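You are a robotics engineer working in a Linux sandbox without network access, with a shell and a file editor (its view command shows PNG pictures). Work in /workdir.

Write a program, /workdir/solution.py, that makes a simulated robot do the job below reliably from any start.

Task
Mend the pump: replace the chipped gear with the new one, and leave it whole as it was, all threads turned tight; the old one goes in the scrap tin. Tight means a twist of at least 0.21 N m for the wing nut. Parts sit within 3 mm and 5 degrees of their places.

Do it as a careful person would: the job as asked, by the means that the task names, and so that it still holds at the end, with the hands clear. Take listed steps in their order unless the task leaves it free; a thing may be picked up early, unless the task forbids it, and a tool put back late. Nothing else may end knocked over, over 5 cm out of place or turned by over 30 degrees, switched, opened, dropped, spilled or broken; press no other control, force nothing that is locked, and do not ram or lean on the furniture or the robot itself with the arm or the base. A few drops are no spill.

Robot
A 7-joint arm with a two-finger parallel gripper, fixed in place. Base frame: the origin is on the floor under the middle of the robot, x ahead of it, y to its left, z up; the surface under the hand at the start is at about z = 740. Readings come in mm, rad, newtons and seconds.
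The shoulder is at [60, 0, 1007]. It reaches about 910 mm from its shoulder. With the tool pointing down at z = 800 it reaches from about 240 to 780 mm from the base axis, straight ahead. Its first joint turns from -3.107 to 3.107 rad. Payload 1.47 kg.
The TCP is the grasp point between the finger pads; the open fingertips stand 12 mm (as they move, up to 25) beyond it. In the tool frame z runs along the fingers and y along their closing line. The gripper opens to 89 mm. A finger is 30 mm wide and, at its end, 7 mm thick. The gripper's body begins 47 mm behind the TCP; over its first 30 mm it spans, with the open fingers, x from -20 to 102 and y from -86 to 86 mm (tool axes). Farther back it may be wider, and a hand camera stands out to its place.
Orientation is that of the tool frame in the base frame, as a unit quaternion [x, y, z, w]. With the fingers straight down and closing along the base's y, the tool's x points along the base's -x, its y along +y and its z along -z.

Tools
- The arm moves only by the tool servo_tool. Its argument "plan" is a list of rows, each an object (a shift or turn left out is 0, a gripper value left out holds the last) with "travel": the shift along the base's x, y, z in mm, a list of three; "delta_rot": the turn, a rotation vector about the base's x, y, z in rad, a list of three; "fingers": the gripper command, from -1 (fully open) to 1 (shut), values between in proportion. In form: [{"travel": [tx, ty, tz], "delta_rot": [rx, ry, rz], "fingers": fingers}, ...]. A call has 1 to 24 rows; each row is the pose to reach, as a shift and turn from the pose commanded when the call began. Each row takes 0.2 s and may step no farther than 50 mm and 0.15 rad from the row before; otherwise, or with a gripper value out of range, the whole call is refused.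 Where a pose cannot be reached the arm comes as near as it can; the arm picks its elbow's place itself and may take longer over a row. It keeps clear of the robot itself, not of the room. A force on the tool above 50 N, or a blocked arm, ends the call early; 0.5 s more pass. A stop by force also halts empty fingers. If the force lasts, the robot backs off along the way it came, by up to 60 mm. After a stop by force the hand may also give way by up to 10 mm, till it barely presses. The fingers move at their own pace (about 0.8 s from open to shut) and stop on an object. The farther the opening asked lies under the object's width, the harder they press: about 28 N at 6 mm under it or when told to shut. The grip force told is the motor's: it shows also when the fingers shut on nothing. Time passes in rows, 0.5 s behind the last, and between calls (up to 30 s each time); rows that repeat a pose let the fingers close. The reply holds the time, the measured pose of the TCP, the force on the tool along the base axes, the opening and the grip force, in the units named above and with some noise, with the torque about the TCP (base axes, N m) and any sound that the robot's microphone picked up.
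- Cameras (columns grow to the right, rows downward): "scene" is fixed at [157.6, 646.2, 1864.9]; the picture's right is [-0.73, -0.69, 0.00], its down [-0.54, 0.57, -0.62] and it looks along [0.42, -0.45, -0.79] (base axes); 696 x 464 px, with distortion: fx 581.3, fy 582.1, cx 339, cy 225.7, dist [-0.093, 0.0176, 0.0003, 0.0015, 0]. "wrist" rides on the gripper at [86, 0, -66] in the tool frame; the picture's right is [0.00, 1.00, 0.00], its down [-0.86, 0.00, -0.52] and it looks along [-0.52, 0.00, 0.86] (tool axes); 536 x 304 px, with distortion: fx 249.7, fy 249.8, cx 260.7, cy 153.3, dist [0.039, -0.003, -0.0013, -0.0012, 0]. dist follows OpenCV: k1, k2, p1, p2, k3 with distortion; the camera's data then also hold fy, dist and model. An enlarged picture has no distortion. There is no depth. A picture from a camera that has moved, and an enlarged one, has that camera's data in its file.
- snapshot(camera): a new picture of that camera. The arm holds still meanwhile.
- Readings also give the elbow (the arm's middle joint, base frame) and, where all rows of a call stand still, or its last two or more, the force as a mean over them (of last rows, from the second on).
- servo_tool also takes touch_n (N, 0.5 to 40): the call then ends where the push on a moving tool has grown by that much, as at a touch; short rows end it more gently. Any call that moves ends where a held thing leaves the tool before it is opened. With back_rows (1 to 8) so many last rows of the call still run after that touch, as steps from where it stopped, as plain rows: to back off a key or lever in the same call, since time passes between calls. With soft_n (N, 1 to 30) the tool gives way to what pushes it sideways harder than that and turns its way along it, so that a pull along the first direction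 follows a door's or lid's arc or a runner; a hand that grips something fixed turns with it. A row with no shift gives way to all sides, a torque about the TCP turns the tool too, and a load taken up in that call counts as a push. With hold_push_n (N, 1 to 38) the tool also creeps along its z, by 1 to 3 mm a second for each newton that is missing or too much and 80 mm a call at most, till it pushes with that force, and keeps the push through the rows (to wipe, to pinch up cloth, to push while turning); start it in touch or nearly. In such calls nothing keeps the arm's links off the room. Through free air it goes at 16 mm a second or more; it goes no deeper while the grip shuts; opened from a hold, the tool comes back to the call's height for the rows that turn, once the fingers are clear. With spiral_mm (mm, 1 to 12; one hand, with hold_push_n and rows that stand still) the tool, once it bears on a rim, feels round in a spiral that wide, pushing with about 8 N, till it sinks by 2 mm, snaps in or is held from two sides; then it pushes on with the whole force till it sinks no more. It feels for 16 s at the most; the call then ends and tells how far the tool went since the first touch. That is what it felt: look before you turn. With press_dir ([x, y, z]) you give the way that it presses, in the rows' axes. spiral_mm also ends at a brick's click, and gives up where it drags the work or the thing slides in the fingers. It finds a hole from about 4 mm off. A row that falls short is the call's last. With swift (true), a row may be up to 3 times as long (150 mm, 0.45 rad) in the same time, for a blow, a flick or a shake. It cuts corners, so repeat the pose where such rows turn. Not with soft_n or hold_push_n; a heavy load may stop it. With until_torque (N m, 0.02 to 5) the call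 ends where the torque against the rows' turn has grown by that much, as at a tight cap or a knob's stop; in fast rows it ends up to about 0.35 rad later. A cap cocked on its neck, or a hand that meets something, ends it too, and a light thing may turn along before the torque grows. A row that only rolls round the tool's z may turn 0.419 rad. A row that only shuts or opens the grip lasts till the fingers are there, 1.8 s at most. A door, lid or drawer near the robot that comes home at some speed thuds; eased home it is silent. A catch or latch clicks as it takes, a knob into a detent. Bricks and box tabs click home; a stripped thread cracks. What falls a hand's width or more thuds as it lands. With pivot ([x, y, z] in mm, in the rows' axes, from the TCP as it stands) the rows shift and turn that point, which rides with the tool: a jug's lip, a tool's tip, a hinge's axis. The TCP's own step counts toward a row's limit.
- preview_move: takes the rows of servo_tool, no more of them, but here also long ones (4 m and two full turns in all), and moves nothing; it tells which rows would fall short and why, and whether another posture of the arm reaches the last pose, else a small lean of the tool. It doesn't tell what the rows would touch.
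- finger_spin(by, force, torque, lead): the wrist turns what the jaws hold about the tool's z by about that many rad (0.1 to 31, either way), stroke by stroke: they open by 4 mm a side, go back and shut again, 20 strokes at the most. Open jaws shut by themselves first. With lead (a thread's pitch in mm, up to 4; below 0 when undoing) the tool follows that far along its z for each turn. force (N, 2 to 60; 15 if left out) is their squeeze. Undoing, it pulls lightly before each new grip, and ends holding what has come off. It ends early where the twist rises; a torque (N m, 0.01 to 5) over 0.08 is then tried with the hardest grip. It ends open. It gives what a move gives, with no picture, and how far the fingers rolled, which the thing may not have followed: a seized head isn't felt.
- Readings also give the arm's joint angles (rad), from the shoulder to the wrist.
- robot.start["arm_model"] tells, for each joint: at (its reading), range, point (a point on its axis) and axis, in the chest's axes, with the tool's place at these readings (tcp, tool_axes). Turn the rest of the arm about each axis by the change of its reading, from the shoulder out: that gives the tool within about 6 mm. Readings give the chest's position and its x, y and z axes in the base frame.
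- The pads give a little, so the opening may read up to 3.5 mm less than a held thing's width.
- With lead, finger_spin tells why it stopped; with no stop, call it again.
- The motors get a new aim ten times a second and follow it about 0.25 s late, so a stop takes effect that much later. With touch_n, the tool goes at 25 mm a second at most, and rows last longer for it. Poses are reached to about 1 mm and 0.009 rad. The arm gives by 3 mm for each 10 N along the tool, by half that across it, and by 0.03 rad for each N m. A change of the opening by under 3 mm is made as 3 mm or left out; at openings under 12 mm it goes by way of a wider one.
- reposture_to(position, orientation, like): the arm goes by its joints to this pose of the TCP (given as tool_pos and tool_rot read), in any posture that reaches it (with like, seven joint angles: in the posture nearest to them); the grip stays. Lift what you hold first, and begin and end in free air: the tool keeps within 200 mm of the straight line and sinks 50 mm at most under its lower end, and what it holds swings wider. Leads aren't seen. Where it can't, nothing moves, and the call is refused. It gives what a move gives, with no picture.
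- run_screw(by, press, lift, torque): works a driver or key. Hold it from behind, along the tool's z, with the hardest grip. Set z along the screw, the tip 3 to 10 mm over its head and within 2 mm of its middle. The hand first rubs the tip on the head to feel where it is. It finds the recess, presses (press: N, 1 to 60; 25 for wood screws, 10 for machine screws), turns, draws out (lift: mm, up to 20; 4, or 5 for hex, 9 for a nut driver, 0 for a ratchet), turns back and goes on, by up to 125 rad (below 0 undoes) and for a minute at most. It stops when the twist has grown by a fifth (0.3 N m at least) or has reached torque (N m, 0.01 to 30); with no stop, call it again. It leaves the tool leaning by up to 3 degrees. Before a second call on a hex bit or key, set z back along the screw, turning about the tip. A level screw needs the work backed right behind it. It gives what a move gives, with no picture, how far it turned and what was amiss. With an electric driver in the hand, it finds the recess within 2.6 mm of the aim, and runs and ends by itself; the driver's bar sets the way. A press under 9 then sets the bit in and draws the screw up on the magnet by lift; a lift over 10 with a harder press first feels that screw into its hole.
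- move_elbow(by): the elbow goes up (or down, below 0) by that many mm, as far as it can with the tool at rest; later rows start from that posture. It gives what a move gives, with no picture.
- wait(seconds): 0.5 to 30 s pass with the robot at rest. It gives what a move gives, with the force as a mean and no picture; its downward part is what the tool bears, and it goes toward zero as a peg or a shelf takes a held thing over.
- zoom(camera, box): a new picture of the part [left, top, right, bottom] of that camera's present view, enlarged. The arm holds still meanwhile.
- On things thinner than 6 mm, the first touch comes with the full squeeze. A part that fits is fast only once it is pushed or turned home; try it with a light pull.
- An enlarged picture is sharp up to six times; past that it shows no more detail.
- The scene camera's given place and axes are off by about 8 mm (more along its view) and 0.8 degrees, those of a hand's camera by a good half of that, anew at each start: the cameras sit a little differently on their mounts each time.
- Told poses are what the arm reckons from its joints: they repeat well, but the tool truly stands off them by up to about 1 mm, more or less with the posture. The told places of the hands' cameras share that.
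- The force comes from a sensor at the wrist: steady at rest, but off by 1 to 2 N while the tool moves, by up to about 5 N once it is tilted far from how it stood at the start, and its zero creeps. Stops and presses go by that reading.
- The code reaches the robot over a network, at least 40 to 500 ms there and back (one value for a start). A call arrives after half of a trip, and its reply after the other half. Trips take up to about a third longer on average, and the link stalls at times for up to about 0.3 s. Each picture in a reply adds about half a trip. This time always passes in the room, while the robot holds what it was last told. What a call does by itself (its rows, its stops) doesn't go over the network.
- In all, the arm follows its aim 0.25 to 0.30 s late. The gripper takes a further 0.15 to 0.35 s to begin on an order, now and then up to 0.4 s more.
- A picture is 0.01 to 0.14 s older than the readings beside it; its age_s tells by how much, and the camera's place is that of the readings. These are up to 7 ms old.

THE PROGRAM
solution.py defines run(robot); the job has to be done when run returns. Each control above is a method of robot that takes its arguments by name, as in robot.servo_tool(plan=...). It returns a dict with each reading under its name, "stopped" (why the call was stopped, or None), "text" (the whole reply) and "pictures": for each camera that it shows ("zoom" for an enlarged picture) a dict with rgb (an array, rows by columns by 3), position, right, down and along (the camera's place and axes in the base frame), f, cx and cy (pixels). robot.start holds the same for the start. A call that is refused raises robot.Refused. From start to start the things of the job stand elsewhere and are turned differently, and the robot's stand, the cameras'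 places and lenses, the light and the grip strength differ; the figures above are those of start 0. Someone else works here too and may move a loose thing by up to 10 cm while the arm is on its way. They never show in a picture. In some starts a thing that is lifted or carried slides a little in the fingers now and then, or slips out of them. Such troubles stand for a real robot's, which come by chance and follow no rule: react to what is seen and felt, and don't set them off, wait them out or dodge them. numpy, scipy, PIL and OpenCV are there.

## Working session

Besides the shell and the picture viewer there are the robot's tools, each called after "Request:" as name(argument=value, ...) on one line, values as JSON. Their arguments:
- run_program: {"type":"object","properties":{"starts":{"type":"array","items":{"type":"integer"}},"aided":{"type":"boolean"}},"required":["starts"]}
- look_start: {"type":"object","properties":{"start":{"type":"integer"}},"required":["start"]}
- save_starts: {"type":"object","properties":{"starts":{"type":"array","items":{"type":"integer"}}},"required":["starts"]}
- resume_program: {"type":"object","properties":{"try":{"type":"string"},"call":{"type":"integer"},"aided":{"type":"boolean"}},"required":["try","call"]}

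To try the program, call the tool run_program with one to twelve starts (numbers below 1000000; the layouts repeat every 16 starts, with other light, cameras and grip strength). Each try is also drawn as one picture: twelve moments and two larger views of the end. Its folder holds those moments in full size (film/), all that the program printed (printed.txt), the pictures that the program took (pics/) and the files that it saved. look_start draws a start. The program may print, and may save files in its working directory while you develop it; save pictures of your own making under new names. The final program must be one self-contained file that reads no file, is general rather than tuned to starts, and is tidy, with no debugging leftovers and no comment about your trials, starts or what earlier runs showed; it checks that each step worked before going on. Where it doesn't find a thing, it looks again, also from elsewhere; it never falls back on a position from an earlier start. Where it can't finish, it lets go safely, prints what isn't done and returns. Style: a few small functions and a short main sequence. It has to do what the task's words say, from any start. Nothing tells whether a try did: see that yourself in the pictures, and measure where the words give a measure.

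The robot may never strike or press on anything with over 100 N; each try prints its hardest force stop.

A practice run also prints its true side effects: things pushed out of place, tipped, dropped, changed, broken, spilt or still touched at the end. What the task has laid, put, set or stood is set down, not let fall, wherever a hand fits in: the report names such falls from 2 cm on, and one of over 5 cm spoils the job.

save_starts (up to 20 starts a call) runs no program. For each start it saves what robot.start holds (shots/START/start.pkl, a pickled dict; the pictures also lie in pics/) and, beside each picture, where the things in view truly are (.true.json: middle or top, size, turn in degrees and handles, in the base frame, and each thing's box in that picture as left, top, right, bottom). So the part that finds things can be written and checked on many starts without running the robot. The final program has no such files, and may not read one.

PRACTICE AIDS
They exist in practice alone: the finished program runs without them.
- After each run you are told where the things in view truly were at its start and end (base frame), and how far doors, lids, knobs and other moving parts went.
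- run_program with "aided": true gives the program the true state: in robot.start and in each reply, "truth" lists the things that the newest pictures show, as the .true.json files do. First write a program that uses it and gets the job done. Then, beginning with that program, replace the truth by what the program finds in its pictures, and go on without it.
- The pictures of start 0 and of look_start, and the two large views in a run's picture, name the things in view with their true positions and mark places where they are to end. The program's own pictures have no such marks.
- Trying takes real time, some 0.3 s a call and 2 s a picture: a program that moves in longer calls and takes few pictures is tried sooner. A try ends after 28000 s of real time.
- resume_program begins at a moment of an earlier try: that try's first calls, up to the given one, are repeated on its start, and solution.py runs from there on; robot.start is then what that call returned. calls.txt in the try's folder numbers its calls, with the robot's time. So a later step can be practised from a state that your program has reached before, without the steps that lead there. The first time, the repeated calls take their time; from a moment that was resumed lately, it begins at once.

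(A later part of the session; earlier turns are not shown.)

```bash
cd /workdir; cat dev/lg.sh dev/sum.sh; for s in 104 106 107 108 109; do echo "--- $s"; awk '/===== again chipped gear 0/{f=1} f' runs/026_start$s/log.txt | grep -nE '=====|TOSS|GRIP|BUMP|!!|INHAND|SPOT' | cut -c1-210; done
```

```text
#!/bin/sh
# lg.sh run from to
sed -n "$2,$3p" /workdir/runs/$1/log.txt | sed 's/; F: \[\([^]]*\)\]; T: [^;]*;/ F[\1]/; s/ j [-0-9. ]*$//; s/; gf: [0-9.]*//; s/the commanded pose is now the measured one//' | cut -c1-${4:-200}
#!/bin/sh
for d in /workdir/runs/$1_start*; do echo "## $(basename $d): $(grep -c '^#' $d/log.txt) calls, $(grep '^#' $d/log.txt | grep -o ' [0-9.]*; p:' | tail -1) $(grep -h 'Traceback' $d/log.txt)"; awk '/^=====/{s=$0} /^!!/{print NR, substr(s,7), $0} /heard/{match($0,/heard: [a-z, ]*/); h=h" ["substr(s,7)": "substr($0,RSTART+7,RLENGTH-11)"]"} END{print h}' $d/log.txt; done
--- 104
1:===== again chipped gear 0
11:    GRIP proper w 10.0 tip [-0. -0. 31.] line [0.3 1.  0. ] lean 0 0.0s
24:    INHAND [ 0.2  0.2 55.9] pitch 0.0 chipped gear at [634.8 263.3 849.9] yaw 108.8 tilt 0.0 | err [0.8 0.3 0.9] yaw -72.0 tilt 0
28:TOSS chipped gear [ 6. -1.]
30:===== again chipped gear 1
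218:!! Setback: the chipped gear isn't to be seen.
404:!! Setback: the chipped gear isn't to be seen.
594:!! Setback: the chipped gear isn't to be seen.
786:!! Setback: the chipped gear isn't to be seen.
975:!! Setback: the chipped gear isn't to be seen.
1170:!! Setback: the chipped gear isn't to be seen.
1223:    GRIP rough w 36.7 tip [ 8.  2. 16.] line [-0.4 -0.5 -0.7] lean 0 0.6s
1229:!! Setback: the chipped gear has moved.
1239:    GRIP rough w 36.7 tip [-0.  2. 19.] line [-0.4  0.5  0.8] lean 0 0.6s
1254:    INHAND [ -4.8 -13.7  15.9] pitch 161.8 chipped gear at [643.9 257.3 826.6] yaw 56.2 tilt 126.2 | err [ 5.9 -2.7 -5.4] yaw 83.0 tilt 53
1255:    SPOT [401. 515. 748.] 0.0s
1268:    GRIP proper w 41.0 tip [-0. -9. 22.] line [-1.  0. -0.] lean 14 0.0s
1281:    INHAND [-23.3  -0.5  20.6] pitch 75.3 chipped gear at [390.7 521.5 793.4] yaw -169.7 tilt 89.5 | err [0.7 0.5 1.4] yaw 10.0 tilt 90
1282:    SPOT [401. 515. 748.] 0.0s
1293:    GRIP proper w 10.0 tip [ 0.  0. 31.] line [-1.  -0.3  0. ] lean 0 0.0s
1306:    INHAND [ 0.  -0.1 54.9] pitch 0.0 chipped gear at [397.9 516.2 796. ] yaw 60.3 tilt 0.3 | err [-0.1  0.2  1. ] yaw 168.0 tilt 0
1308:TOSS chipped gear [ 0. -5.]
1310:===== again chipped gear 2
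1445:    GRIP proper w 10.0 tip [ 0.  0. 31.] line [-1.   0.3  0. ] lean 0 0.0s
1458:    INHAND [-0.3 -0.2 56.9] pitch 0.0 chipped gear at [635.5 298.6 820.9] yaw 17.7 tilt 0.2 | err [-1.5 34.6 21.9] yaw -66.0 tilt 49
1461:TOSS chipped gear [43. 37.]
1463:===== again chipped gear 3
1516:    GRIP rough w 41.6 tip [ 0. -9. 17.] line [ 1.  0. -0.] lean 17 0.4s
1529:    INHAND [16.9 -0.2 26.8] pitch -58.8 chipped gear at [723.1 356.8 806.8] yaw -117.2 tilt 75.9
1530:    SPOT [381. 375. 748.] 0.0s
1739:!! Setback: the chipped gear isn't to be seen.
1953:!! Setback: the chipped gear isn't to be seen.
2164:!! Setback: the chipped gear isn't to be seen.
2330:    GRIP proper w 41.0 tip [-0. -9. 22.] line [-1.  0. -0.] lean 29 0.0s
2343:    INHAND [-23.9  -0.1  20.9] pitch 75.1 chipped gear at [370.8 366.8 794.5] yaw 38.7 tilt 103.7
2344:    SPOT [371. 475. 748.] 0.0s
2355:    GRIP proper w 10.0 tip [ 0.  0. 31.] line [ 0.6 -0.8  0. ] lean 0 0.1s
2367:    INHAND [-0.6  0.4 55.6] pitch 0.0 chipped gear at [369.5 475.2 795.4] yaw 61.8 tilt 0.1
2368:    SPOT [371. 475. 748.] 0.0s
--- 106
1:===== again chipped gear 0
11:    GRIP proper w 10.0 tip [ 0.  0. 31.] line [-0.3  1.   0. ] lean 0 0.0s
23:    INHAND [ 0.4  0.  54.8] pitch 0.0 chipped gear at [584.8 166.1 848.1] yaw 72.4 tilt 0.2 | err [-0.2  2.1  0.1] yaw -72.0 tilt 0
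26:TOSS chipped gear [-1.  3.]
28:===== again chipped gear 1
80:    GRIP proper w 10.0 tip [ 0. -0. 31.] line [-1. -0. -0.] lean 31 0.0s
92:    INHAND [-0.9  0.1 55.9] pitch 0.0 chipped gear at [584.1 162.8 834.9] yaw -7.1 tilt 31.7 | err [-0.9  2.8 -0.1] yaw 100.0 tilt 32
95:TOSS chipped gear [ -1. -16.]
97:===== again chipped gear 2
153:    GRIP rough w 34.2 tip [-1.  5. 23.] line [ 1.  -0.1 -0. ] lean 0 0.7s
166:    INHAND [21.1  0.1 32.5] pitch -83.4 chipped gear at [582.2 168.9 828.6] yaw -163.9 tilt 83.3 | err [-0.8  2.9 -0.4] yaw -142.0 tilt 83
167:    SPOT [383.   3. 747.] 0.0s
178:    GRIP proper w 10.0 tip [ 0. -0. 31.] line [1. 0. 0.] lean 27 0.0s
190:    INHAND [ 0.3 -0.2 54.9] pitch 0.0 chipped gear at [ 3.766e+02 -6.000e-01  7.945e+02] yaw 179.1 tilt 26.2 | err [-0.4  1.4  0.5] yaw -112.0 tilt 27
193:TOSS chipped gear [ 2. 11.]
195:===== again chipped gear 3
323:    GRIP proper w 10.0 tip [ 0. -0. 31.] line [-1.   0.3  0. ] lean 0 0.0s
335:    INHAND [-2.3 -0.  57.4] pitch 0.0 chipped gear at [583.8 201.9 820.4] yaw 15.9 tilt 0.1 | err [-1.2 42.9 28.4] yaw -60.0 tilt 137
336:    SPOT [383.   3. 747.] 0.0s
--- 107
1:===== again chipped gear 0
10:    GRIP proper w 10.0 tip [-0.  0. 31.] line [-0.3  1.   0. ] lean 0 0.0s
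22:    INHAND [ 0.7 -0.3 55.2] pitch 0.0 chipped gear at [585.3 262.9 847.7] yaw 71.8 tilt 0.1 | err [ 0.3  0.9 -0.3] yaw -72.0 tilt 0
25:TOSS chipped gear [ 1. -2.]
27:===== again chipped gear 1
117:    GRIP proper w 10.0 tip [-0. -0. 31.] line [ 1.  0. -0.] lean 32 0.1s
129:    INHAND [-0.3 -0.  55.8] pitch 0.0 chipped gear at [585.1 265.7 830. ] yaw 174.6 tilt 33.0 | err [ 0.1  0.7 -1. ] yaw 105.0 tilt 32
132:TOSS chipped gear [  8. -17.]
134:===== again chipped gear 2
188:    GRIP rough w 43.2 tip [-1. -1. 21.] line [ 0.5 -0.2  0.8] lean 0 0.9s
200:    INHAND [  9.6 -17.4  30.6] pitch -55.6 chipped gear at [584.5 291.5 829.9] yaw -152.1 tilt 72.1 | err [-0.5  0.5 -1.1] yaw -24.0 tilt 73
201:    SPOT [382. 450. 746.] 0.0s
211:    GRIP proper w 41.0 tip [ 6. -8. 19.] line [-0.8 -0.6  0. ] lean 29 0.0s
225:    INHAND [-22.7   0.8  24.8] pitch 61.2 chipped gear at [370.8 449.7 792. ] yaw -118.0 tilt 89.6 | err [-0.2 -0.3 -1. ] yaw -81.0 tilt 90
226:    SPOT [382. 450. 746.] 0.0s
236:    GRIP proper w 10.0 tip [ 0.  0. 31.] line [-1.   0.3  0. ] lean 0 0.0s
248:    INHAND [-0.1 -0.  55.1] pitch 0.0 chipped gear at [382.1 451.4 794.2] yaw 23.6 tilt 0.1 | err [ 0.1  0.4 -0.8] yaw 132.0 tilt 0
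251:TOSS chipped gear [48. 12.]
253:===== again chipped gear 3
277:    GRIP proper w 41.0 tip [-0. -3. 28.] line [-1.   0.1 -0. ] lean 0 0.0s
290:    INHAND [-20.9  -0.4   4.6] pitch 125.1 chipped gear at [696.8 268.9 797.9] yaw 90.5 tilt 125.2 | err [-2.2  0.9 -2.1] yaw -125.0 tilt 125
291:    SPOT [382. 450. 746.] 0.0s
305:    GRIP proper w 10.0 tip [-0.  0. 31.] line [-0.8  0.6  0. ] lean 27 0.0s
317:    INHAND [-0.8 -0.5 54.9] pitch 0.0 chipped gear at [335.5 469.4 794.3] yaw 56.5 tilt 27.7 | err [-0.5 -0.6  0.3] yaw -88.0 tilt 27
318:    SPOT [382. 450. 746.] 0.0s
321:!! Setback: the chipped gear slipped out of the fingers.
340:    GRIP proper w 10.0 tip [ 0.  0. 31.] line [-0.6  0.8  0. ] lean 0 0.0s
352:    INHAND [-0.5  0.5 56. ] pitch 0.0 chipped gear at [382.  452.  794.9] yaw -1.4 tilt 0.1 | err [-0.  -0.  -1.1] yaw -109.0 tilt 1
353:    SPOT [372. 460. 746.] 0.0s
--- 108
1:===== again chipped gear 0
11:    GRIP proper w 10.0 tip [ 0. -0. 31.] line [-0.3  1.   0. ] lean 0 0.0s
24:    INHAND [ 0.  -0.1 54.3] pitch 0.0 chipped gear at [658.4 315.7 847.7] yaw 91.5 tilt 0.0 | err [-0.6 -0.3 -0.3] yaw -52.0 tilt 0
27:TOSS chipped gear [ 1. -3.]
29:===== again chipped gear 1
81:    GRIP proper w 10.0 tip [-5.  6. 34.] line [ 0.8  0.6 -0. ] lean 45 0.1s
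92:!! Setback: the fingers missed the chipped gear.
104:    GRIP proper w 10.0 tip [-0. -8. 34.] line [-1.  0.  0.] lean 18 0.6s
120:    INHAND [-15.9   0.   56.3] pitch 14.2 chipped gear at [656.5 318.7 825.5] yaw -164.8 tilt 31.7 | err [-1.5 -1.3 -5.5] yaw 122.0 tilt 34
121:    SPOT [384. 435. 747.] 0.0s
139:    GRIP proper w 10.0 tip [-0.  0. 31.] line [ 0. -1. -0.] lean 25 0.0s
149:    BUMP []
150:!! Setback: something is in the way at the chipped gear.
168:    GRIP proper w 10.0 tip [-0. -0. 30.] line [ 1.  -0.3 -0. ] lean 27 0.0s
180:    INHAND [-0.5 -0.  53.5] pitch 0.0 chipped gear at [382.7 444.5 794.4] yaw -68.9 tilt 27.0 | err [-1.3 -0.5 -0.6] yaw -141.0 tilt 27
182:TOSS chipped gear [20. 12.]
184:===== again chipped gear 2
380:!! Setback: the chipped gear isn't to be seen.
576:!! Setback: the chipped gear isn't to be seen.
766:!! Setback: the chipped gear isn't to be seen.
960:!! Setback: the chipped gear isn't to be seen.
1153:!! Setback: the chipped gear isn't to be seen.
1349:!! Setback: the chipped gear isn't to be seen.
1539:!! Setback: the chipped gear isn't to be seen.
1728:!! Setback: the chipped gear isn't to be seen.
1729:!! FAILED chipped gear 2
--- 109
1:===== again chipped gear 0
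11:    GRIP proper w 10.0 tip [ 0.  0. 31.] line [-0.3  1.   0. ] lean 0 0.0s
23:    INHAND [ 0.8  0.2 55.3] pitch 0.0 chipped gear at [734.6 114.2 847.5] yaw 72.4 tilt 0.3 | err [-0.4  1.2 -0.5] yaw -72.0 tilt 0
26:TOSS chipped gear [4. 6.]
28:===== again chipped gear 1
123:    GRIP rough w 43.6 tip [ 1. -0. 21.] line [-0.4 -0.3  0.8] lean 0 0.5s
135:    INHAND [-10.5 -17.2  30.1] pitch 59.1 chipped gear at [732.2 111.2 828. ] yaw -39.8 tilt 73.4 | err [ 0.2  1.2 -1. ] yaw 133.0 tilt 74
136:    SPOT [488. 123. 747.] 0.0s
145:    GRIP proper w 10.0 tip [-0. -0. 31.] line [-0.6 -0.8  0. ] lean 26 0.0s
157:    INHAND [ 0.7 -0.1 54.9] pitch 0.0 chipped gear at [494.6 128.3 794.3] yaw -47.2 tilt 26.6 | err [-0.4  0.3  0.3] yaw 96.0 tilt 27
160:TOSS chipped gear [-10. -21.]
162:===== again chipped gear 2
356:!! Setback: the chipped gear isn't to be seen.
549:!! Setback: the chipped gear isn't to be seen.
739:!! Setback: the chipped gear isn't to be seen.
931:!! Setback: the chipped gear isn't to be seen.
1126:!! Setback: the chipped gear isn't to be seen.
1325:!! Setback: the chipped gear isn't to be seen.
1513:!! Setback: the chipped gear isn't to be seen.
1701:!! Setback: the chipped gear isn't to be seen.
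1702:!! FAILED chipped gear 2
```

View /workdir/runs/026_start108/film.png

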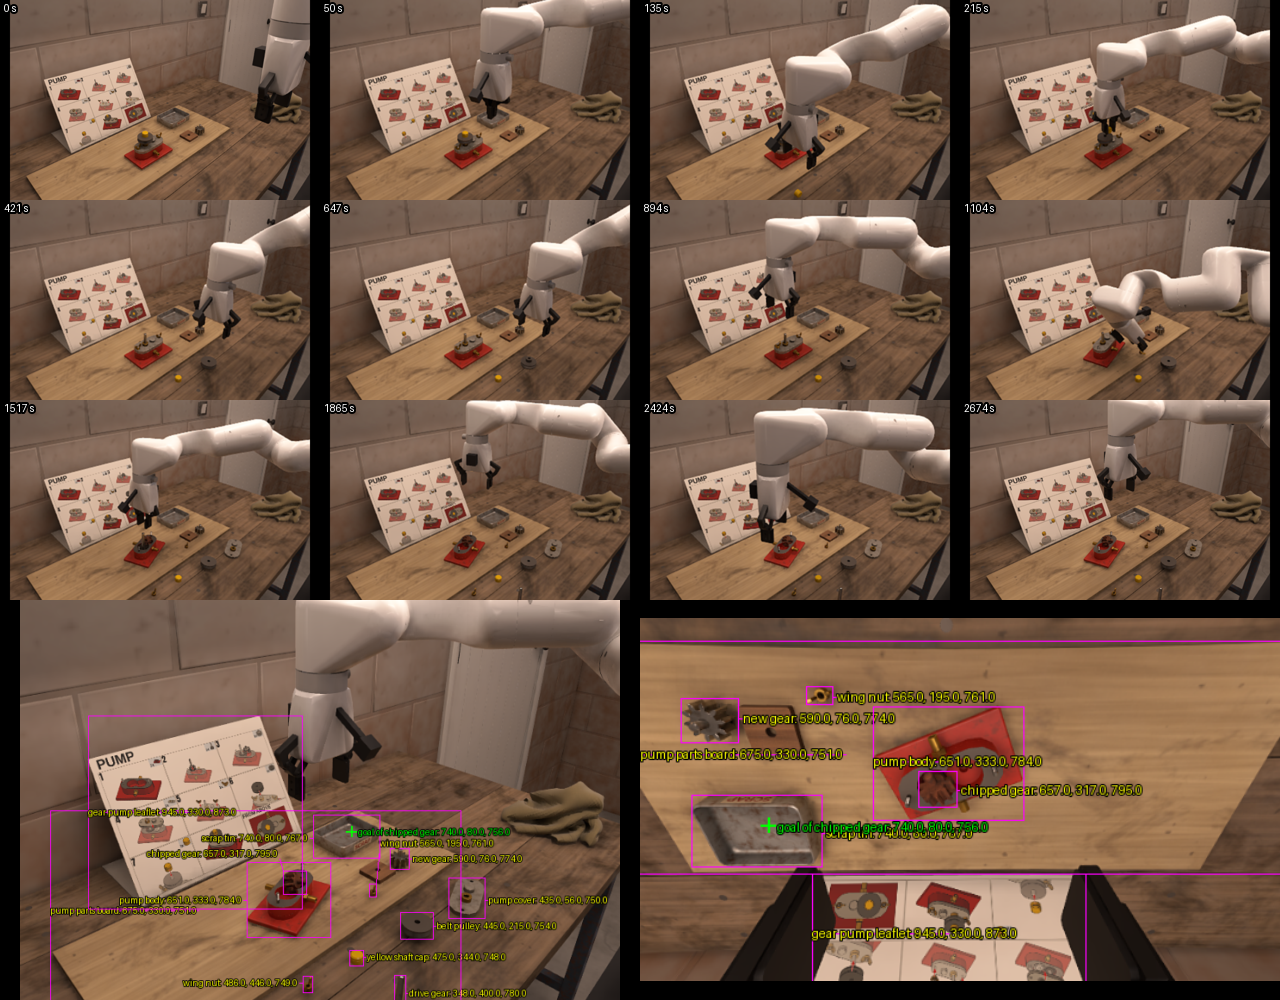

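```bash
cd /workdir; for s in 104:1 108:2 109:2 106:3; do k=${s#*:}; s=${s%:*}; echo "--- $s"; awk "/===== again chipped gear $k/{f=1} f" runs/026_start$s/log.txt | grep -E 'RECOG|REFINE|!!' | head -24 | cut -c1-210; done
```

```text
--- 104
    RECOG 0.12 chipped gear [636. 262. 766.] [(0.16, 135), (0.14, 28), (0.13, 30), (0.12, 123)] 0.8s 
    RECOG 0.17 chipped gear [636. 262. 778.] [(0.17, 97), (0.17, 24), (0.15, 86), (0.14, 123)] 0.8s 
    RECOG 0.11 chipped gear [636. 250. 794.] [(0.13, 123), (0.12, 96), (0.12, 87), (0.11, 123)] 0.8s 
    RECOG 0.13 chipped gear [636. 240. 762.] [(0.2, 26), (0.13, 123), (0.1, 123), (0.09, 93)] 0.9s 
    RECOG 0.12 chipped gear [635. 298. 842.] [(0.12, 88), (0.11, 123), (0.11, 92), (0.11, 92)] 0.9s 
    RECOG 0.12 chipped gear [635. 310. 794.] [(0.13, 90), (0.12, 99), (0.12, 80), (0.11, 92)] 0.9s 
    RECOG 0.00 chipped gear [635. 320. 762.] [(0.21, 26), (0.2, 26), (0.19, 93), (0.18, 89)] 0.8s 
    RECOG 0.11 chipped gear [582. 103. 748.] [(0.11, 79), (0.11, 26), (0.1, 86), (0.09, 120)] 0.8s 
    RECOG 0.13 chipped gear [606.  79. 748.] [(0.13, 96), (0.11, 82), (0.1, 120), (0.09, 91)] 0.9s 
    RECOG 0.18 chipped gear [852. 241. 748.] [(0.18, 138), (0.16, 131), (0.12, 91), (0.11, 92)] 0.8s 
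    RECOG 0.21 chipped gear [850. 178. 748.] [(0.21, 93), (0.18, 92), (0.11, 89), (0.1, 140)] 0.8s 
    RECOG 0.11 chipped gear [740.  55. 756.] [(0.11, 132), (0.11, 91), (0.1, 132), (0.1, 90)] 0.8s 
    RECOG 0.17 chipped gear [844. 379. 748.] [(0.17, 91), (0.11, 132), (0.08, 131), (0.07, 134)] 0.7s 
    RECOG 0.22 chipped gear [879. 274. 748.] [(0.22, 90), (0.16, 131), (0.16, 131), (0.12, 91)] 0.8s 
    RECOG 0.24 chipped gear [853. 139. 748.] [(0.24, 93), (0.24, 86), (0.12, 140), (0.12, 126)] 0.8s 
    RECOG 0.16 chipped gear [841. 423. 748.] [(0.16, 91), (0.11, 132), (0.1, 136), (0.1, 134)] 0.8s 
    RECOG 0.08 chipped gear [740.   5. 756.] [(0.08, 94), (0.08, 89), (0.07, 132), (0.06, 137)] 0.7s 
    RECOG 0.16 chipped gear [636. 262. 766.] [(0.24, 94), (0.21, 137), (0.17, 135), (0.16, 85)] 0.8s 
    RECOG 0.10 chipped gear [636. 262. 778.] [(0.27, 25), (0.18, 134), (0.13, 90), (0.12, 90)] 0.7s 
    RECOG 0.16 chipped gear [636. 250. 794.] [(0.16, 86), (0.13, 131), (0.11, 133), (0.11, 83)] 0.6s 
    RECOG 0.00 chipped gear [636. 240. 762.] [(0.21, 91), (0.2, 0), (0.16, 0), (0.14, 88)] 0.8s 
    RECOG 0.16 chipped gear [635. 298. 842.] [(0.16, 89), (0.11, 132), (0.11, 92), (0.11, 26)] 0.7s 
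    RECOG 0.18 chipped gear [635. 310. 794.] [(0.19, 94), (0.18, 85), (0.18, 30), (0.13, 139)] 0.8s 
    RECOG 0.14 chipped gear [635. 320. 762.] [(0.29, 25), (0.22, 137), (0.15, 30), (0.14, 132)] 0.7s 
--- 108
    RECOG 0.18 chipped gear [657. 316. 765.] [(0.18, 90), (0.17, 30), (0.14, 88), (0.12, 89)] 1.0s 
    RECOG 0.16 chipped gear [657. 316. 776.] [(0.18, 88), (0.16, 27), (0.13, 87), (0.12, 88)] 1.1s 
    RECOG 0.19 chipped gear [661. 305. 793.] [(0.19, 95), (0.15, 86), (0.13, 90), (0.11, 28)] 1.0s 
    RECOG 0.13 chipped gear [665. 296. 761.] [(0.21, 92), (0.19, 91), (0.14, 94), (0.13, 131)] 1.0s 
    RECOG 0.16 chipped gear [643. 350. 841.] [(0.16, 94), (0.16, 86), (0.15, 122), (0.14, 121)] 0.9s 
    RECOG 0.14 chipped gear [639. 361. 793.] [(0.14, 87), (0.13, 94), (0.13, 93), (0.13, 92)] 1.0s 
    RECOG 0.09 chipped gear [635. 370. 761.] [(0.14, 88), (0.12, 133), (0.12, 132), (0.12, 90)] 1.0s 
    RECOG 0.24 chipped gear [849. 304. 747.] [(0.24, 90), (0.19, 135), (0.16, 130), (0.13, 138)] 1.0s 
    RECOG 0.27 chipped gear [849. 244. 747.] [(0.27, 94), (0.15, 138), (0.14, 127), (0.13, 136)] 0.9s chipped gear at [847.2 243.8 765.8] yaw 170.7 tilt 94.0
    RECOG 0.16 chipped gear [879. 337. 747.] [(0.16, 86), (0.15, 131), (0.14, 138), (0.14, 132)] 1.0s 
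    RECOG 0.20 chipped gear [855. 201. 747.] [(0.2, 84), (0.14, 99), (0.12, 124), (0.11, 138)] 1.0s 
    RECOG 0.23 chipped gear [894. 297. 747.] [(0.23, 90), (0.15, 130), (0.11, 96), (0.11, 36)] 1.0s 
    RECOG 0.08 chipped gear [739. 106. 755.] [(0.08, 92), (0.08, 91), (0.08, 87), (0.08, 85)] 0.9s 
    RECOG 0.19 chipped gear [885. 204. 747.] [(0.19, 136), (0.19, 84), (0.14, 93), (0.13, 137)] 0.9s 
    RECOG 0.13 chipped gear [917. 367. 747.] [(0.13, 141), (0.11, 132), (0.11, 122), (0.09, 137)] 0.9s 
    RECOG 0.07 chipped gear [739.  56. 755.] [(0.09, 135), (0.08, 134), (0.07, 134), (0.07, 133)] 1.0s 
    RECOG 0.09 chipped gear [917. 486. 747.] [(0.09, 33), (0.08, 140), (0.07, 142), (0.07, 138)] 1.0s 
    REFINE1 0.05 chipped gear at [846.1 245.6 761.4] yaw 176.4 tilt 95.4
    RECOG 0.09 chipped gear [847. 244. 745.] [(0.12, 94), (0.12, 92), (0.12, 89), (0.11, 90)] 0.9s 
    REFINE1 0.06 chipped gear at [846.4 239.  760.4] yaw 179.3 tilt 85.4
    RECOG 0.00 chipped gear [657. 316. 765.] [(0.15, 86), (0.12, 87), (0.12, 84), (0.11, 133)] 1.0s 
    RECOG 0.14 chipped gear [657. 316. 776.] [(0.14, 91), (0.13, 88), (0.12, 93), (0.11, 138)] 0.9s 
    RECOG 0.13 chipped gear [661. 305. 793.] [(0.14, 132), (0.13, 125), (0.13, 89), (0.13, 87)] 1.0s 
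    RECOG 0.00 chipped gear [665. 296. 761.] [(0.18, 89), (0.15, 88), (0.14, 90), (0.13, 0)] 1.1s 
--- 109
    RECOG 0.00 chipped gear [735.  92. 761.] [(0.16, 89), (0.16, 32), (0.15, 91), (0.15, 26)] 0.9s 
    RECOG 0.16 chipped gear [735. 102. 793.] [(0.18, 91), (0.16, 27), (0.14, 95), (0.13, 87)] 0.9s 
    RECOG 0.13 chipped gear [735. 114. 765.] [(0.29, 27), (0.19, 92), (0.15, 134), (0.15, 27)] 1.0s 
    RECOG 0.19 chipped gear [735. 114. 776.] [(0.19, 82), (0.17, 89), (0.14, 135), (0.13, 133)] 1.0s 
    RECOG 0.14 chipped gear [735. 150. 841.] [(0.14, 140), (0.14, 90), (0.12, 124), (0.12, 92)] 0.8s 
    RECOG 0.18 chipped gear [735. 162. 793.] [(0.18, 90), (0.14, 139), (0.14, 133), (0.13, 126)] 0.9s 
    RECOG 0.00 chipped gear [735. 172. 761.] [(0.22, 90), (0.21, 27), (0.2, 91), (0.2, 28)] 0.9s 
    RECOG 0.12 chipped gear [704. -68. 747.] [(0.13, 124), (0.12, 91), (0.11, 88), (0.09, 91)] 0.9s 
    RECOG 0.09 chipped gear [840. -93. 755.] [(0.09, 88), (0.08, 131), (0.06, 134), (0.06, 89)] 0.9s 
    RECOG 0.25 chipped gear [948. 134. 747.] [(0.25, 88), (0.2, 88), (0.19, 91), (0.18, 134)] 0.9s 
    RECOG 0.13 chipped gear [953.  44. 747.] [(0.15, 140), (0.13, 90), (0.13, 87), (0.12, 97)] 0.9s 
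    RECOG 0.25 chipped gear [950. 184. 747.] [(0.25, 91), (0.18, 32), (0.13, 88), (0.11, 94)] 0.8s 
    RECOG 0.23 chipped gear [948. -13. 747.] [(0.23, 99), (0.12, 142), (0.11, 132), (0.11, 92)] 0.9s 
    RECOG 0.14 chipped gear [944. 224. 747.] [(0.14, 83), (0.13, 89), (0.12, 94), (0.11, 134)] 0.9s 
    RECOG 0.08 chipped gear [ 840. -143.  755.] [(0.08, 91), (0.08, 25), (0.07, 138), (0.07, 134)] 0.9s 
    RECOG 0.17 chipped gear [948. -62. 747.] [(0.17, 100), (0.09, 142), (0.09, 87), (0.08, 133)] 0.9s 
    RECOG 0.13 chipped gear [ 947. -107.  747.] [(0.13, 95), (0.11, 129), (0.09, 89), (0.07, 143)] 0.9s 
    RECOG 0.12 chipped gear [735.  92. 761.] [(0.14, 89), (0.13, 136), (0.13, 86), (0.12, 137)] 0.8s 
    RECOG 0.12 chipped gear [735. 102. 793.] [(0.15, 90), (0.12, 27), (0.09, 135), (0.09, 132)] 0.9s 
    RECOG 0.13 chipped gear [735. 114. 765.] [(0.3, 28), (0.28, 135), (0.2, 89), (0.16, 30)] 0.8s 
    RECOG 0.19 chipped gear [735. 114. 776.] [(0.29, 138), (0.23, 30), (0.19, 87), (0.18, 88)] 0.9s 
    RECOG 0.12 chipped gear [735. 150. 841.] [(0.12, 0), (0.11, 136), (0.11, 90), (0.11, 26)] 1.0s 
    RECOG 0.11 chipped gear [735. 162. 793.] [(0.15, 134), (0.13, 134), (0.12, 136), (0.11, 90)] 0.8s 
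    RECOG 0.17 chipped gear [735. 172. 761.] [(0.27, 134), (0.17, 26), (0.16, 134), (0.16, 28)] 0.8s 
--- 106
    RECOG 0.00 chipped gear [584. 165. 765.] [(0.31, 26), (0.28, 135), (0.16, 89), (0.13, 89)] 1.0s 
    RECOG 0.16 chipped gear [584. 165. 776.] [(0.29, 137), (0.19, 21), (0.16, 90), (0.15, 90)] 1.0s 
    RECOG 0.19 chipped gear [584. 153. 793.] [(0.19, 140), (0.14, 92), (0.11, 132), (0.11, 93)] 1.0s 
    RECOG 0.11 chipped gear [584. 201. 841.] [(0.14, 122), (0.12, 122), (0.11, 93), (0.11, 91)] 1.1s 
    RECOG 0.18 chipped gear [585. 143. 761.] [(0.24, 133), (0.18, 122), (0.18, 87), (0.14, 25)] 1.1s 
    RECOG 0.11 chipped gear [584. 213. 793.] [(0.13, 140), (0.13, 92), (0.12, 133), (0.12, 94)] 1.0s 
    RECOG 0.13 chipped gear [584. 223. 761.] [(0.23, 27), (0.2, 90), (0.2, 90), (0.2, 27)] 1.0s 
    RECOG 0.06 chipped gear [446. 181. 747.] [(0.06, 87), (0.06, 24), (0.05, 135), (0.05, 87)] 1.2s 
    RECOG 0.10 chipped gear [529.   6. 747.] [(0.1, 33), (0.09, 90), (0.08, 81), (0.08, 28)] 1.2s 
    RECOG 0.10 chipped gear [553. -18. 747.] [(0.21, 24), (0.13, 28), (0.11, 132), (0.1, 80)] 1.1s 
    RECOG 0.17 chipped gear [797. 160. 747.] [(0.17, 138), (0.13, 132), (0.13, 91), (0.12, 88)] 1.0s 
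    RECOG 0.20 chipped gear [805.  90. 747.] [(0.2, 84), (0.19, 97), (0.18, 138), (0.18, 85)] 1.0s 
    RECOG 0.21 chipped gear [791. 298. 747.] [(0.21, 92), (0.14, 89), (0.12, 92), (0.09, 139)] 1.1s 
    RECOG 0.10 chipped gear [690. -41. 753.] [(0.1, 88), (0.09, 88), (0.06, 88), (0.05, 132)] 1.0s 
    RECOG 0.23 chipped gear [826. 192. 747.] [(0.23, 90), (0.17, 132), (0.14, 87), (0.13, 94)] 1.1s 
    RECOG 0.14 chipped gear [800.  54. 747.] [(0.14, 92), (0.14, 87), (0.1, 134), (0.1, 91)] 1.0s 
    RECOG 0.05 chipped gear [690. -91. 753.] [(0.08, 135), (0.08, 133), (0.07, 90), (0.06, 136)] 1.0s 
    RECOG 0.18 chipped gear [584. 165. 765.] [(0.29, 29), (0.18, 88), (0.15, 135), (0.13, 133)] 1.2s 
    RECOG 0.12 chipped gear [584. 165. 776.] [(0.19, 27), (0.19, 23), (0.13, 135), (0.12, 137)] 1.1s 
    RECOG 0.30 chipped gear [584. 153. 793.] [(0.3, 138), (0.18, 125), (0.11, 135), (0.1, 5)] 1.1s chipped gear at [582.  166.8 798. ] yaw -2.2 tilt 138.6 | err [-2.   7.8  6. ] yaw -60.0 tilt 137
    RECOG 0.18 chipped gear [584. 201. 841.] [(0.18, 25), (0.12, 25), (0.11, 19), (0.11, 0)] 1.1s 
    RECOG 0.14 chipped gear [585. 143. 761.] [(0.14, 134), (0.13, 124), (0.13, 92), (0.13, 26)] 1.0s 
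    RECOG 0.12 chipped gear [584. 213. 793.] [(0.14, 26), (0.13, 131), (0.12, 86), (0.11, 136)] 1.0s 
    RECOG 0.12 chipped gear [584. 223. 761.] [(0.26, 135), (0.14, 133), (0.14, 90), (0.13, 28)] 1.0s 
```

```bash
cd /workdir; grep -nE '=====|TOSS|GRIP|BUMP|!!|INHAND|SPOT|PUMP' runs/026_start108/log.txt | sed -n '/wing nut 0/,/chipped gear 1/p' | cut -c1-200
```

```text
670:===== again wing nut 0
675:    PUMP pump at [634.  330.4 782.6] yaw 89.9 tilt 0.0 | err [-1.   0.4 -1.4] yaw -90.0 tilt 0 [ 1.3 -0.2 -1.9] gear 0.0
679:    GRIP proper w 3.2 tip [-0.  0. 13.] line [ 0. -1.  0.] lean 0 0.0s
741:    INHAND [-0.4  0.2 35.5] pitch 0.0 wing nut at [634.9 381.7 862. ] yaw 131.6 tilt 0.0 | err [-1.1  0.7 -1. ] yaw -47.0 tilt 0
744:TOSS wing nut [-0. -0.]
746:===== again wing nut 1
760:    PUMP pump at [634.  330.3 782.6] yaw 89.6 tilt 0.0 | err [-1.   0.3 -1.4] yaw -90.0 tilt 0 [ 1.3 -0.2 -1.9] gear 0.0
766:    GRIP proper w 3.2 tip [ 0.  0. 11.] line [-0. -1.  0.] lean 0 0.0s
781:!! Setback: the arm stopped: stopped in row 5: the held thing left the tool; the commanded pose is now the measured one.
786:    PUMP pump at [632.7 331.2 782.6] yaw 90.8 tilt 0.0 | err [-1.3  0.2 -1.4] yaw -89.0 tilt 0 [ 1.3 -0.2 -1.9] gear 0.0
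792:    GRIP proper w 3.2 tip [-0.  0. 11.] line [-0.  1.  0.] lean 0 0.0s
814:    INHAND [ 2.3  0.1 35.5] pitch 0.0 wing nut at [630.  384.4 861.4] yaw -47.1 tilt 0.3 | err [-1.   1.4  0.4] yaw 133.0 tilt 1
816:TOSS wing nut [-14.  27.]
818:===== again wing nut 2
850:    PUMP pump at [652.1 332.7 782.6] yaw 110.3 tilt 0.0 | err [-0.9 -0.3 -1.4] yaw -69.0 tilt 0 [ 1.3 -0.2 -1.9] gear 0.0
855:    GRIP rough w 13.2 tip [-0.  4.  5.] line [-1. -0.  0.] lean 17 0.3s
866:!! Setback: the fingers missed the wing nut.
871:    PUMP pump at [652.  333.  782.6] yaw 110.4 tilt 0.0 | err [-1.   0.  -1.4] yaw -69.0 tilt 0 [ 1.3 -0.2 -1.9] gear 0.0
876:    GRIP rough w 16.0 tip [-8.  6. 11.] line [-0.7 -0.3 -0.6] lean 17 0.4s
885:!! Setback: the arm stopped: stopped in row 1: the held thing left the tool; the commanded pose is now the measured one.
890:    PUMP pump at [652.4 332.  782.6] yaw 110.5 tilt 0.0 | err [-0.6 -1.  -1.4] yaw -69.0 tilt 0 [ 1.3 -0.2 -1.9] gear 0.0
899:    GRIP rough w 16.2 tip [-1. -2.  7.] line [-0.2  0.1  1. ] lean 17 0.4s
914:    INHAND [-1.6 -5.5 24.6] pitch 71.6 wing nut at [655.8 498.  789.2] yaw -133.4 tilt 89.6 | err [-0.2 -1.  -0.8] yaw 37.0 tilt 86
915:    SPOT [554. 235. 747.] 0.0s
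927:    GRIP proper w 29.2 tip [-0.  0. 20.] line [-1. -0. -0.] lean 0 0.0s
939:    INHAND [-17.9   0.7  15.4] pitch 119.4 wing nut at [547.1 243.4 790.2] yaw -162.3 tilt 119.2 | err [-0.9 -0.6 -0.8] yaw 18.0 tilt 118
940:    SPOT [554. 235. 747.] 0.0s
954:    GRIP proper w 28.5 tip [-2. -6. 19.] line [-0.9  0.3 -0. ] lean 0 0.0s
968:    INHAND [-19.6  -0.4  18.7] pitch 89.7 wing nut at [550.8 235.8 789.6] yaw 8.4 tilt 89.8 | err [-1.2  0.8 -1.4] yaw 170.0 tilt 90
969:    SPOT [554. 235. 747.] 0.0s
980:    GRIP proper w 3.2 tip [ 0. -0. 11.] line [0. 1. 0.] lean 0 0.0s
993:    INHAND [ 0.5  0.5 35.2] pitch 0.0 wing nut at [556.5 229.4 794.2] yaw -142.6 tilt 0.2 | err [-0.5  0.4 -0.8] yaw 39.0 tilt 1
995:TOSS wing nut [-60.  26.]
997:===== again wing nut 3
1016:    PUMP pump at [651.9 332.7 782.6] yaw 110.3 tilt 0.0 | err [-1.1 -0.3 -1.4] yaw -69.0 tilt 0 [ 1.3 -0.2 -1.9] gear 0.0
1022:    GRIP proper w 3.2 tip [ 0.  0. 11.] line [-0. -1.  0.] lean 0 0.0s
1035:    INHAND [ 0.1  0.3 36.7] pitch 0.0 wing nut at [573.9 406.4 793.7] yaw 111.2 tilt 0.1 | err [-1.1  0.4 -0.3] yaw 112.0 tilt 1
1036:    SPOT [564. 195. 747.] 0.0s
1041:===== take_off wing nut
1045:    PUMP pump at [652.2 332.8 782.6] yaw 110.3 tilt 0.0 | err [-0.8 -0.2 -1.4] yaw -69.0 tilt 0 [ 1.3 -0.2 -1.9] gear 0.0
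1050:    GRIP proper w 3.2 tip [ 0.  0. 13.] line [0. 1. 0.] lean 0 0.0s
1099:    INHAND [ 0.6  0.5 35.6] pitch 0.0 wing nut at [671.4 284.9 863.4] yaw 123.4 tilt 0.3 | err [-0.6  0.9 -0.6] yaw -56.0 tilt 0
1100:    SPOT [484. 445. 747.] 0.0s
1106:===== take_off cover
1113:    PUMP pump at [652.7 333.  782.6] yaw 110.6 tilt 0.0 | err [-1.3  0.  -1.4] yaw -69.0 tilt 0 [ 1.3 -0.2 -1.9] gear 0.0
1117:    GRIP proper w 58.0 tip [0. 0. 2.] line [ 0. -1.  0.] lean 0 0.0s
1129:    INHAND [-0.5  0.2 23.9] pitch 0.0 cover at [653.6 332.  892.1] yaw 110.4 tilt 0.2 | err [-0.4 -0.  -1.9] yaw -69.0 tilt 0
1130:    SPOT [434.  55. 747.] 0.0s
1135:===== again chipped gear 0
1139:    PUMP pump at [652.7 333.1 782.6] yaw 110.4 tilt 0.0 | err [-1.3  0.1 -1.4] yaw -69.0 tilt 0 [ 1.3 -0.2 -1.9] gear -17.6
1145:    GRIP proper w 10.0 tip [ 0. -0. 31.] line [-0.3  1.   0. ] lean 0 0.0s
1158:    INHAND [ 0.  -0.1 54.3] pitch 0.0 chipped gear at [658.4 315.7 847.7] yaw 91.5 tilt 0.0 | err [-0.6 -0.3 -0.3] yaw -52.0 tilt 0
1161:TOSS chipped gear [ 1. -3.]
1163:===== again chipped gear 1
```

```bash
cd /workdir; dev/lg.sh 026_start108 760 850 230
```

```text
    PUMP pump at [634.  330.3 782.6] yaw 89.6 tilt 0.0 | err [-1.   0.3 -1.4] yaw -90.0 tilt 0 [ 1.3 -0.2 -1.9] gear 0.0
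#467   901.7; p: [625.9, 377.5, 969.6] F[-0.2, 0.1, -0.3] gap: 88.8 yaw -90 lean 0
#468 zoom d156
    REFINE1 0.67 wing nut at [634.6 383.1 820.1] yaw 91.5 tilt 0.0 | err [-0.4  1.1  1.1] yaw 92.0 tilt 0
    RECOG 0.67 wing nut [634. 383. 811.] [(0.67, 0), (0.49, 177), (0.29, 50), (0.28, 47)] 0.9s wing nut at [634.6 383.1 820.1] yaw 91.5 tilt 0.0 | err [-0.4  1.1  1.1] yaw 92.0 tilt 0
    REFINE1 0.24 wing nut at [634.5 383.2 829.5] yaw -130.6 tilt 178.6 | err [-0.5  1.2 10.5] yaw 92.0 tilt 0
    GRIP proper w 3.2 tip [ 0.  0. 11.] line [-0. -1.  0.] lean 0 0.0s
#469   905.6; p: [634.7, 382.8, 915.7] F[-0.1, 0.1, -0.3] gap: 19.7 yaw -89 lean 0
#470   906.4; p: [635.5, 383.2, 884.4] F[-0.1, 0.4, 0.9] gap: 19.7 yaw -89 lean 0
    OFF 3.2 [0.9 0.1 3. ]
#471 zoom d157
    REFINE2 0.13 wing nut at [635.5 383.6 819.6] yaw 91.6 tilt 0.0 | err [0.5 1.6 0.6] yaw 92.0 tilt 0
    RECOG 0.67 wing nut [635. 383. 811.] [(0.67, 0), (0.67, 0), (0.48, 176), (0.39, 0)] 1.0s wing nut at [632.5 381.2 814.1] yaw 91.5 tilt 0.0 | err [-2.5 -0.8 -4.9] yaw 92.0 tilt 0
    REFINE1 0.24 wing nut at [632.6 380.7 821. ] yaw -70.2 tilt 177.8 | err [-2.4 -1.3  2. ] yaw 92.0 tilt 0
#472   908.9; p: [632.7, 381.5, 865.1] F[-0.1, 0.1, -0.2] gap: 19.7 yaw -89 lean 0
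#473  {'touch_n': 5} 910.8; p: [632.6, 381.5, 841.3] F[0.0, 0.1, -0.2] gap: 19.7 yaw -89 lean 0
#474   912.2; p: [633.6, 381.7, 844.4] F[1.1, -0.1, 3.0] gap: 3.1 yaw -89 lean 0
    OFF 3.2 [1.1 0.5 3. ]
#475   913.3; p: [636.3, 379.3, 845.2] F[3.5, -1.1, 3.9] gap: 20.4 yaw -48 lean 1
    OFF 5.7 [ 3.8 -1.9  3.8]
#476   915.4; p: [632.5, 380.9, 853.1] F[0.1, -0.2, -0.3] gap: 12.0; stopped in row 5: the held thing left the tool;  yaw -97 lean 0
!! Setback: the arm stopped: stopped in row 5: the held thing left the tool; .
#477   917.1; p: [632.1, 381.4, 893.0] F[-0.2, 0.3, -0.7] gap: 28.3 yaw -97 lean 0
#478   920.4; p: [634.3, 330.2, 906.0] F[-0.2, 0.2, -0.4] gap: 88.8 yaw -52 lean 0
#479 zoom d158
    REFINE1f 0.47 pump at [632.7 331.2 782.6] yaw 90.8 tilt 0.0 | err [-1.3  0.2 -1.4] yaw -89.0 tilt 0
    PUMP pump at [632.7 331.2 782.6] yaw 90.8 tilt 0.0 | err [-1.3  0.2 -1.4] yaw -89.0 tilt 0 [ 1.3 -0.2 -1.9] gear 0.0
#480   924.0; p: [628.1, 378.5, 963.9] F[0.0, 0.0, -0.4] gap: 88.8 yaw -141 lean 0
#481 zoom d159
    REFINE1 0.29 wing nut at [632.5 382.5 818.6] yaw 121.0 tilt 0.0 | err [-0.5 -0.5 -0.4] yaw 94.0 tilt 0
    RECOG 0.64 wing nut [633. 381. 805.] [(0.64, 0), (0.64, 0), (0.25, 46), (0.22, 88)] 1.0s wing nut at [632.8 382.7 819.6] yaw 94.3 tilt 0.0 | err [-0.2 -0.3  0.6] yaw 94.0 tilt 0
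    REFINE1 0.19 wing nut at [633.  382.9 829.5] yaw -123.6 tilt 178.4 | err [ 0.  -0.1 10.5] yaw 94.0 tilt 0
    GRIP proper w 3.2 tip [-0.  0. 11.] line [-0.  1.  0.] lean 0 0.0s
#482   930.7; p: [632.7, 382.3, 915.8] F[-0.3, 0.0, -0.3] gap: 19.2 yaw -266 lean 0
#483   932.4; p: [633.3, 383.7, 881.8] F[-0.2, 0.1, -0.6] gap: 19.2 yaw -266 lean 0
#484 zoom d160
    REFINE2 0.60 wing nut at [631.8 382.7 817.4] yaw 94.6 tilt 0.0 | err [-1.2 -0.3 -1.6] yaw 94.0 tilt 0
    RECOG 0.63 wing nut [633. 383. 811.] [(0.63, 0), (0.63, 0), (0.55, 178), (0.55, 178)] 0.9s wing nut at [631.8 382.2 818.1] yaw 94.1 tilt 0.0 | err [-1.2 -0.8 -0.9] yaw 94.0 tilt 0
    REFINE1 0.19 wing nut at [631.7 383.5 824.6] yaw -67.4 tilt 177.1 | err [-1.3  0.5  5.6] yaw 94.0 tilt 0
#485   935.4; p: [632.1, 382.9, 868.2] F[-0.2, 0.0, -0.2] gap: 19.2 yaw -266 lean 0
#486  {'touch_n': 5} 937.2; p: [631.9, 383.2, 844.7] F[-0.2, 0.1, -0.4] gap: 19.2 yaw -265 lean 0
#487   938.6; p: [631.9, 383.2, 844.8] F[0.1, 0.3, -0.3] gap: 3.1 yaw -265 lean 0
#488   940.9; p: [631.7, 380.6, 845.2] F[-4.2, -3.7, 2.2] gap: 4.8 yaw -91 lean 0
    OFF 2.2 [-0.1 -2.1  0.5]
#489   942.0; p: [635.4, 380.3, 845.6] F[3.0, -1.4, 0.0] gap: 12.0 yaw -48 lean 0
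    OFF 4.5 [ 3.6 -2.4  0.9]
#490   943.0; p: [634.4, 380.9, 847.5] F[2.7, -2.5, -0.8] gap: 3.6 yaw -47 lean 0
    OFF 3.2 [ 2.6 -1.8 -0.2]
#491   943.9; p: [634.3, 380.9, 846.0] F[2.6, -2.4, 0.8] gap: 3.1 yaw -47 lean 0
    OFF 3.4 [ 2.5 -1.8  1.3]
#492  {'touch_n': 12} 945.3; p: [631.6, 383.4, 865.0] F[-0.2, -0.3, -0.8] gap: 3.1 yaw -47 lean 0
#493   947.0; p: [631.5, 382.5, 887.9] F[-0.3, -0.1, -0.7] gap: 3.1 yaw -47 lean 0
    OFF 1.8 [-0.3 -0.2 -1.8]
#494 zoom d161
    INHAND [ 2.3  0.1 35.5] pitch 0.0 wing nut at [630.  384.4 861.4] yaw -47.1 tilt 0.3 | err [-1.   1.4  0.4] yaw 133.0 tilt 1
#495   952.5; p: [615.3, 410.2, 911.7] F[-0.4, -0.1, -0.8] gap: 3.1 yaw -179 lean 0
TOSS wing nut [-14.  27.]
#496   954.1; p: [615.3, 410.2, 911.7] F[-0.2, -0.1, -0.6] gap: 22.8; heard: thud yaw -179 lean 0
===== again wing nut 2
#497   959.4; p: [555.7, 388.7, 999.6] F[-0.3, -0.1, -0.7] gap: 22.8 yaw -356 lean 0
#498   961.7; p: [550.0, 386.9, 1006.6] F[-0.1, 0.1, -0.5] gap: 88.8 yaw 19 lean 0
#499 zoom d162
#500 zoom d163
    RECOG 0.21 wing nut [632. 383. 803.] [(0.31, 171), (0.26, 171), (0.25, 170), (0.21, 0)] 0.9s 
#501 zoom d164
    RECOG 0.04 wing nut [632. 371. 761.] [(0.29, 87), (0.2, 89), (0.11, 175), (0.09, 123)] 0.7s 
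#502 zoom d165
    RECOG 0.23 wing nut [632. 361. 803.] [(0.33, 171), (0.33, 171), (0.33, 171), (0.31, 171)] 0.8s 
#503 zoom d166
    RECOG 0.00 wing nut [667. 420. 747.] [(0.16, 88), (0.09, 86), (0.08, 118), (0.05, 119)] 0.6s 
#504 zoom d167
    RECOG 0.19 wing nut [632. 349. 841.] [(0.29, 90), (0.19, 179), (0.19, 46), (0.19, 0)] 0.9s 
#505 zoom d168
    RECOG 0.51 wing nut [653. 488. 747.] [(0.51, 119), (0.51, 119), (0.26, 36), (0.11, 0)] 0.6s wing nut at [650.4 494.7 754.4] yaw 151.3 tilt 119.2 | err [-0.6  0.7 -3.6] yaw -26.0 tilt 119
#506   969.9; p: [430.1, 130.2, 1049.9] F[-0.2, 0.2, -0.7] gap: 88.8 yaw 2 lean 0
#507 reposture_to  972.0; p: [430.5, 130.0, 1050.1] F[-0.4, 0.0, -0.2] gap: 88.8 yaw 2 lean 0
#508   975.2; p: [596.4, 449.4, 904.1] F[-0.3, 0.3, -0.8] gap: 88.8 yaw -89 lean 0
#509 zoom d169
    REFINE1 0.55 wing nut at [651.2 493.7 755. ] yaw 152.7 tilt 117.9 | err [ 0.2 -0.3 -3. ] yaw -26.0 tilt 119
    RECOG 0.55 wing nut [650. 495. 748.] [(0.55, 117), (0.3, 85), (0.25, 173), (0.18, 94)] 0.6s wing nut at [651.2 493.7 755. ] yaw 152.7 tilt 117.9 | err [ 0.2 -0.3 -3. ] yaw -26.0 tilt 119
#510   979.4; p: [632.8, 330.9, 906.2] F[-0.2, 0.0, -0.2] gap: 88.8 yaw 1 lean 0
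#511 zoom d170
    REFINE1f 0.09 pump at [636.  328.9 782.6] yaw 88.8 tilt 0.0 | err [-17.   -4.1  -1.4] yaw -69.0 tilt 0
    RECOG 0.46 pump [633. 331. 751.] [(0.46, 0), (0.38, 0), (0.11, 0), (0.11, 0)] 0.4s pump at [651.8 332.6 782.6] yaw 110.4 tilt 0.0 | err [-1.2 -0.4 -1.4] yaw -69.0 tilt 0
#512   981.3; p: [652.1, 332.9, 906.1] F[0.3, 0.0, -0.6] gap: 88.8 yaw 12 lean 0
#513 zoom d171
    REFINE1 0.49 pump at [652.  332.6 783. ] yaw 110.3 tilt 0.0 | err [-1.  -0.4 -1. ] yaw -69.0 tilt 0
#514   982.4; p: [652.0, 332.9, 906.2] F[-0.4, 0.0, -0.3] gap: 88.8 yaw 12 lean 0
#515 zoom d172
    REFINE1f 0.48 pump at [652.1 332.7 782.6] yaw 110.3 tilt 0.0 | err [-0.9 -0.3 -1.4] yaw -69.0 tilt 0
    PUMP pump at [652.1 332.7 782.6] yaw 110.3 tilt 0.0 | err [-0.9 -0.3 -1.4] yaw -69.0 tilt 0 [ 1.3 -0.2 -1.9] gear 0.0
```

```bash
cd /workdir; cat dev/rp.py dev/ed.py; cat dev/t22.py
```

```text
"""replay helpers for runs of the real program"""
from data import *
import vision as V, finding as F, time
from finding import *
KEYS = ['cap', 'pulley', 'nut0', 'nut1', 'cover', 'old', 'new', 'pump', 'tin']
class R: start=pickle.load(open('/workdir/shots/0/start.pkl','rb'))
B=Bench(R); TH=dict(zip(KEYS,B.parts+[B.pump,B.tin]))
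def get(run,n): return load('%s/d%03d.pkl'%(run,n))[0]
def restore(d):
    s=d['state']
    for k,t in TH.items():
        t.pose=s['pose'][k]; t.felt=s.get('felt',{}).get(k,False)
        if k in s['seated']: t.seated=s['seated'][k]
    B.held=TH.get(s['held']); B.in_hand=s['in_hand']; B.hand.reading=d['last']; B.correction=d['correction']
    return mkview(V,d,d['correction'])
def show(run,ns,keys,out='m1.png',cols=3,scale=1.2):
    ims=[]
    for n in ns:
        d=get(run,n); v=restore(d)
        im=draw(v,[(TH[k].shape,TH[k].pose) for k in keys if TH[k].pose is not None],scale); cv2.putText(im,'%s %d'%(run,n),(5,15),0,.5,(255,255,255)); ims.append(im)
    grid(ims,out,cols)
if __name__=='__main__':
    show(sys.argv[1],[int(x) for x in sys.argv[2].split(',')],sys.argv[3].split(',') if len(sys.argv)>3 else [])
def sub(f,a,b):
    f='/workdir/'+f; s=open(f).read(); assert s.count(a)==1,(f,a,s.count(a)); open(f,'w').write(s.replace(a,b))
"""pictures just before each FAILED"""
from rp import *
import re, glob
KEY={'shaft cap':'cap','pulley':'pulley','wing nut':'nut0','chipped gear':'old','cover':'cover','new gear':'new'}
ims=[]
for f in sorted(glob.glob('/workdir/runs/%s_*/log.txt'%sys.argv[1])):
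    run=f.split('/')[-2]; L=open(f).read().split('\n'); z=None; ref=None; stop=''
    for i,l in enumerate(L):
        m=re.match(r'#\d+ zoom d(\d+)',l)
        if m: z=int(m.group(1))
        if 'REFINE' in l and 'pump at' not in l: ref=(z,l)
        if 'touch_n' in l: stop=l
        m=re.match(r'!! FAILED (.*) \d',l)
        if m and re.search(sys.argv[2],m.group(1)):
            n=ref[0]; d=get(run,n); v=restore(d); th=TH[KEY[m.group(1)]]
            im=draw(v,[(th.shape,th.pose)] if th.pose is not None and len(sys.argv)>3 else [],1.0); cv2.putText(im,'%s %s'%(run[-3:],m.group(1)),(5,15),0,.5,(255,255,255)); ims.append(im[:,80:456])
            print(run[-3:],i,ref[1].strip()[:120],'\n     ',re.sub('T: [^;]*;|F: [^;]*;|gf: [^;]*;| j .*','',stop)[:150])
grid(ims,'m1.png',3)
```

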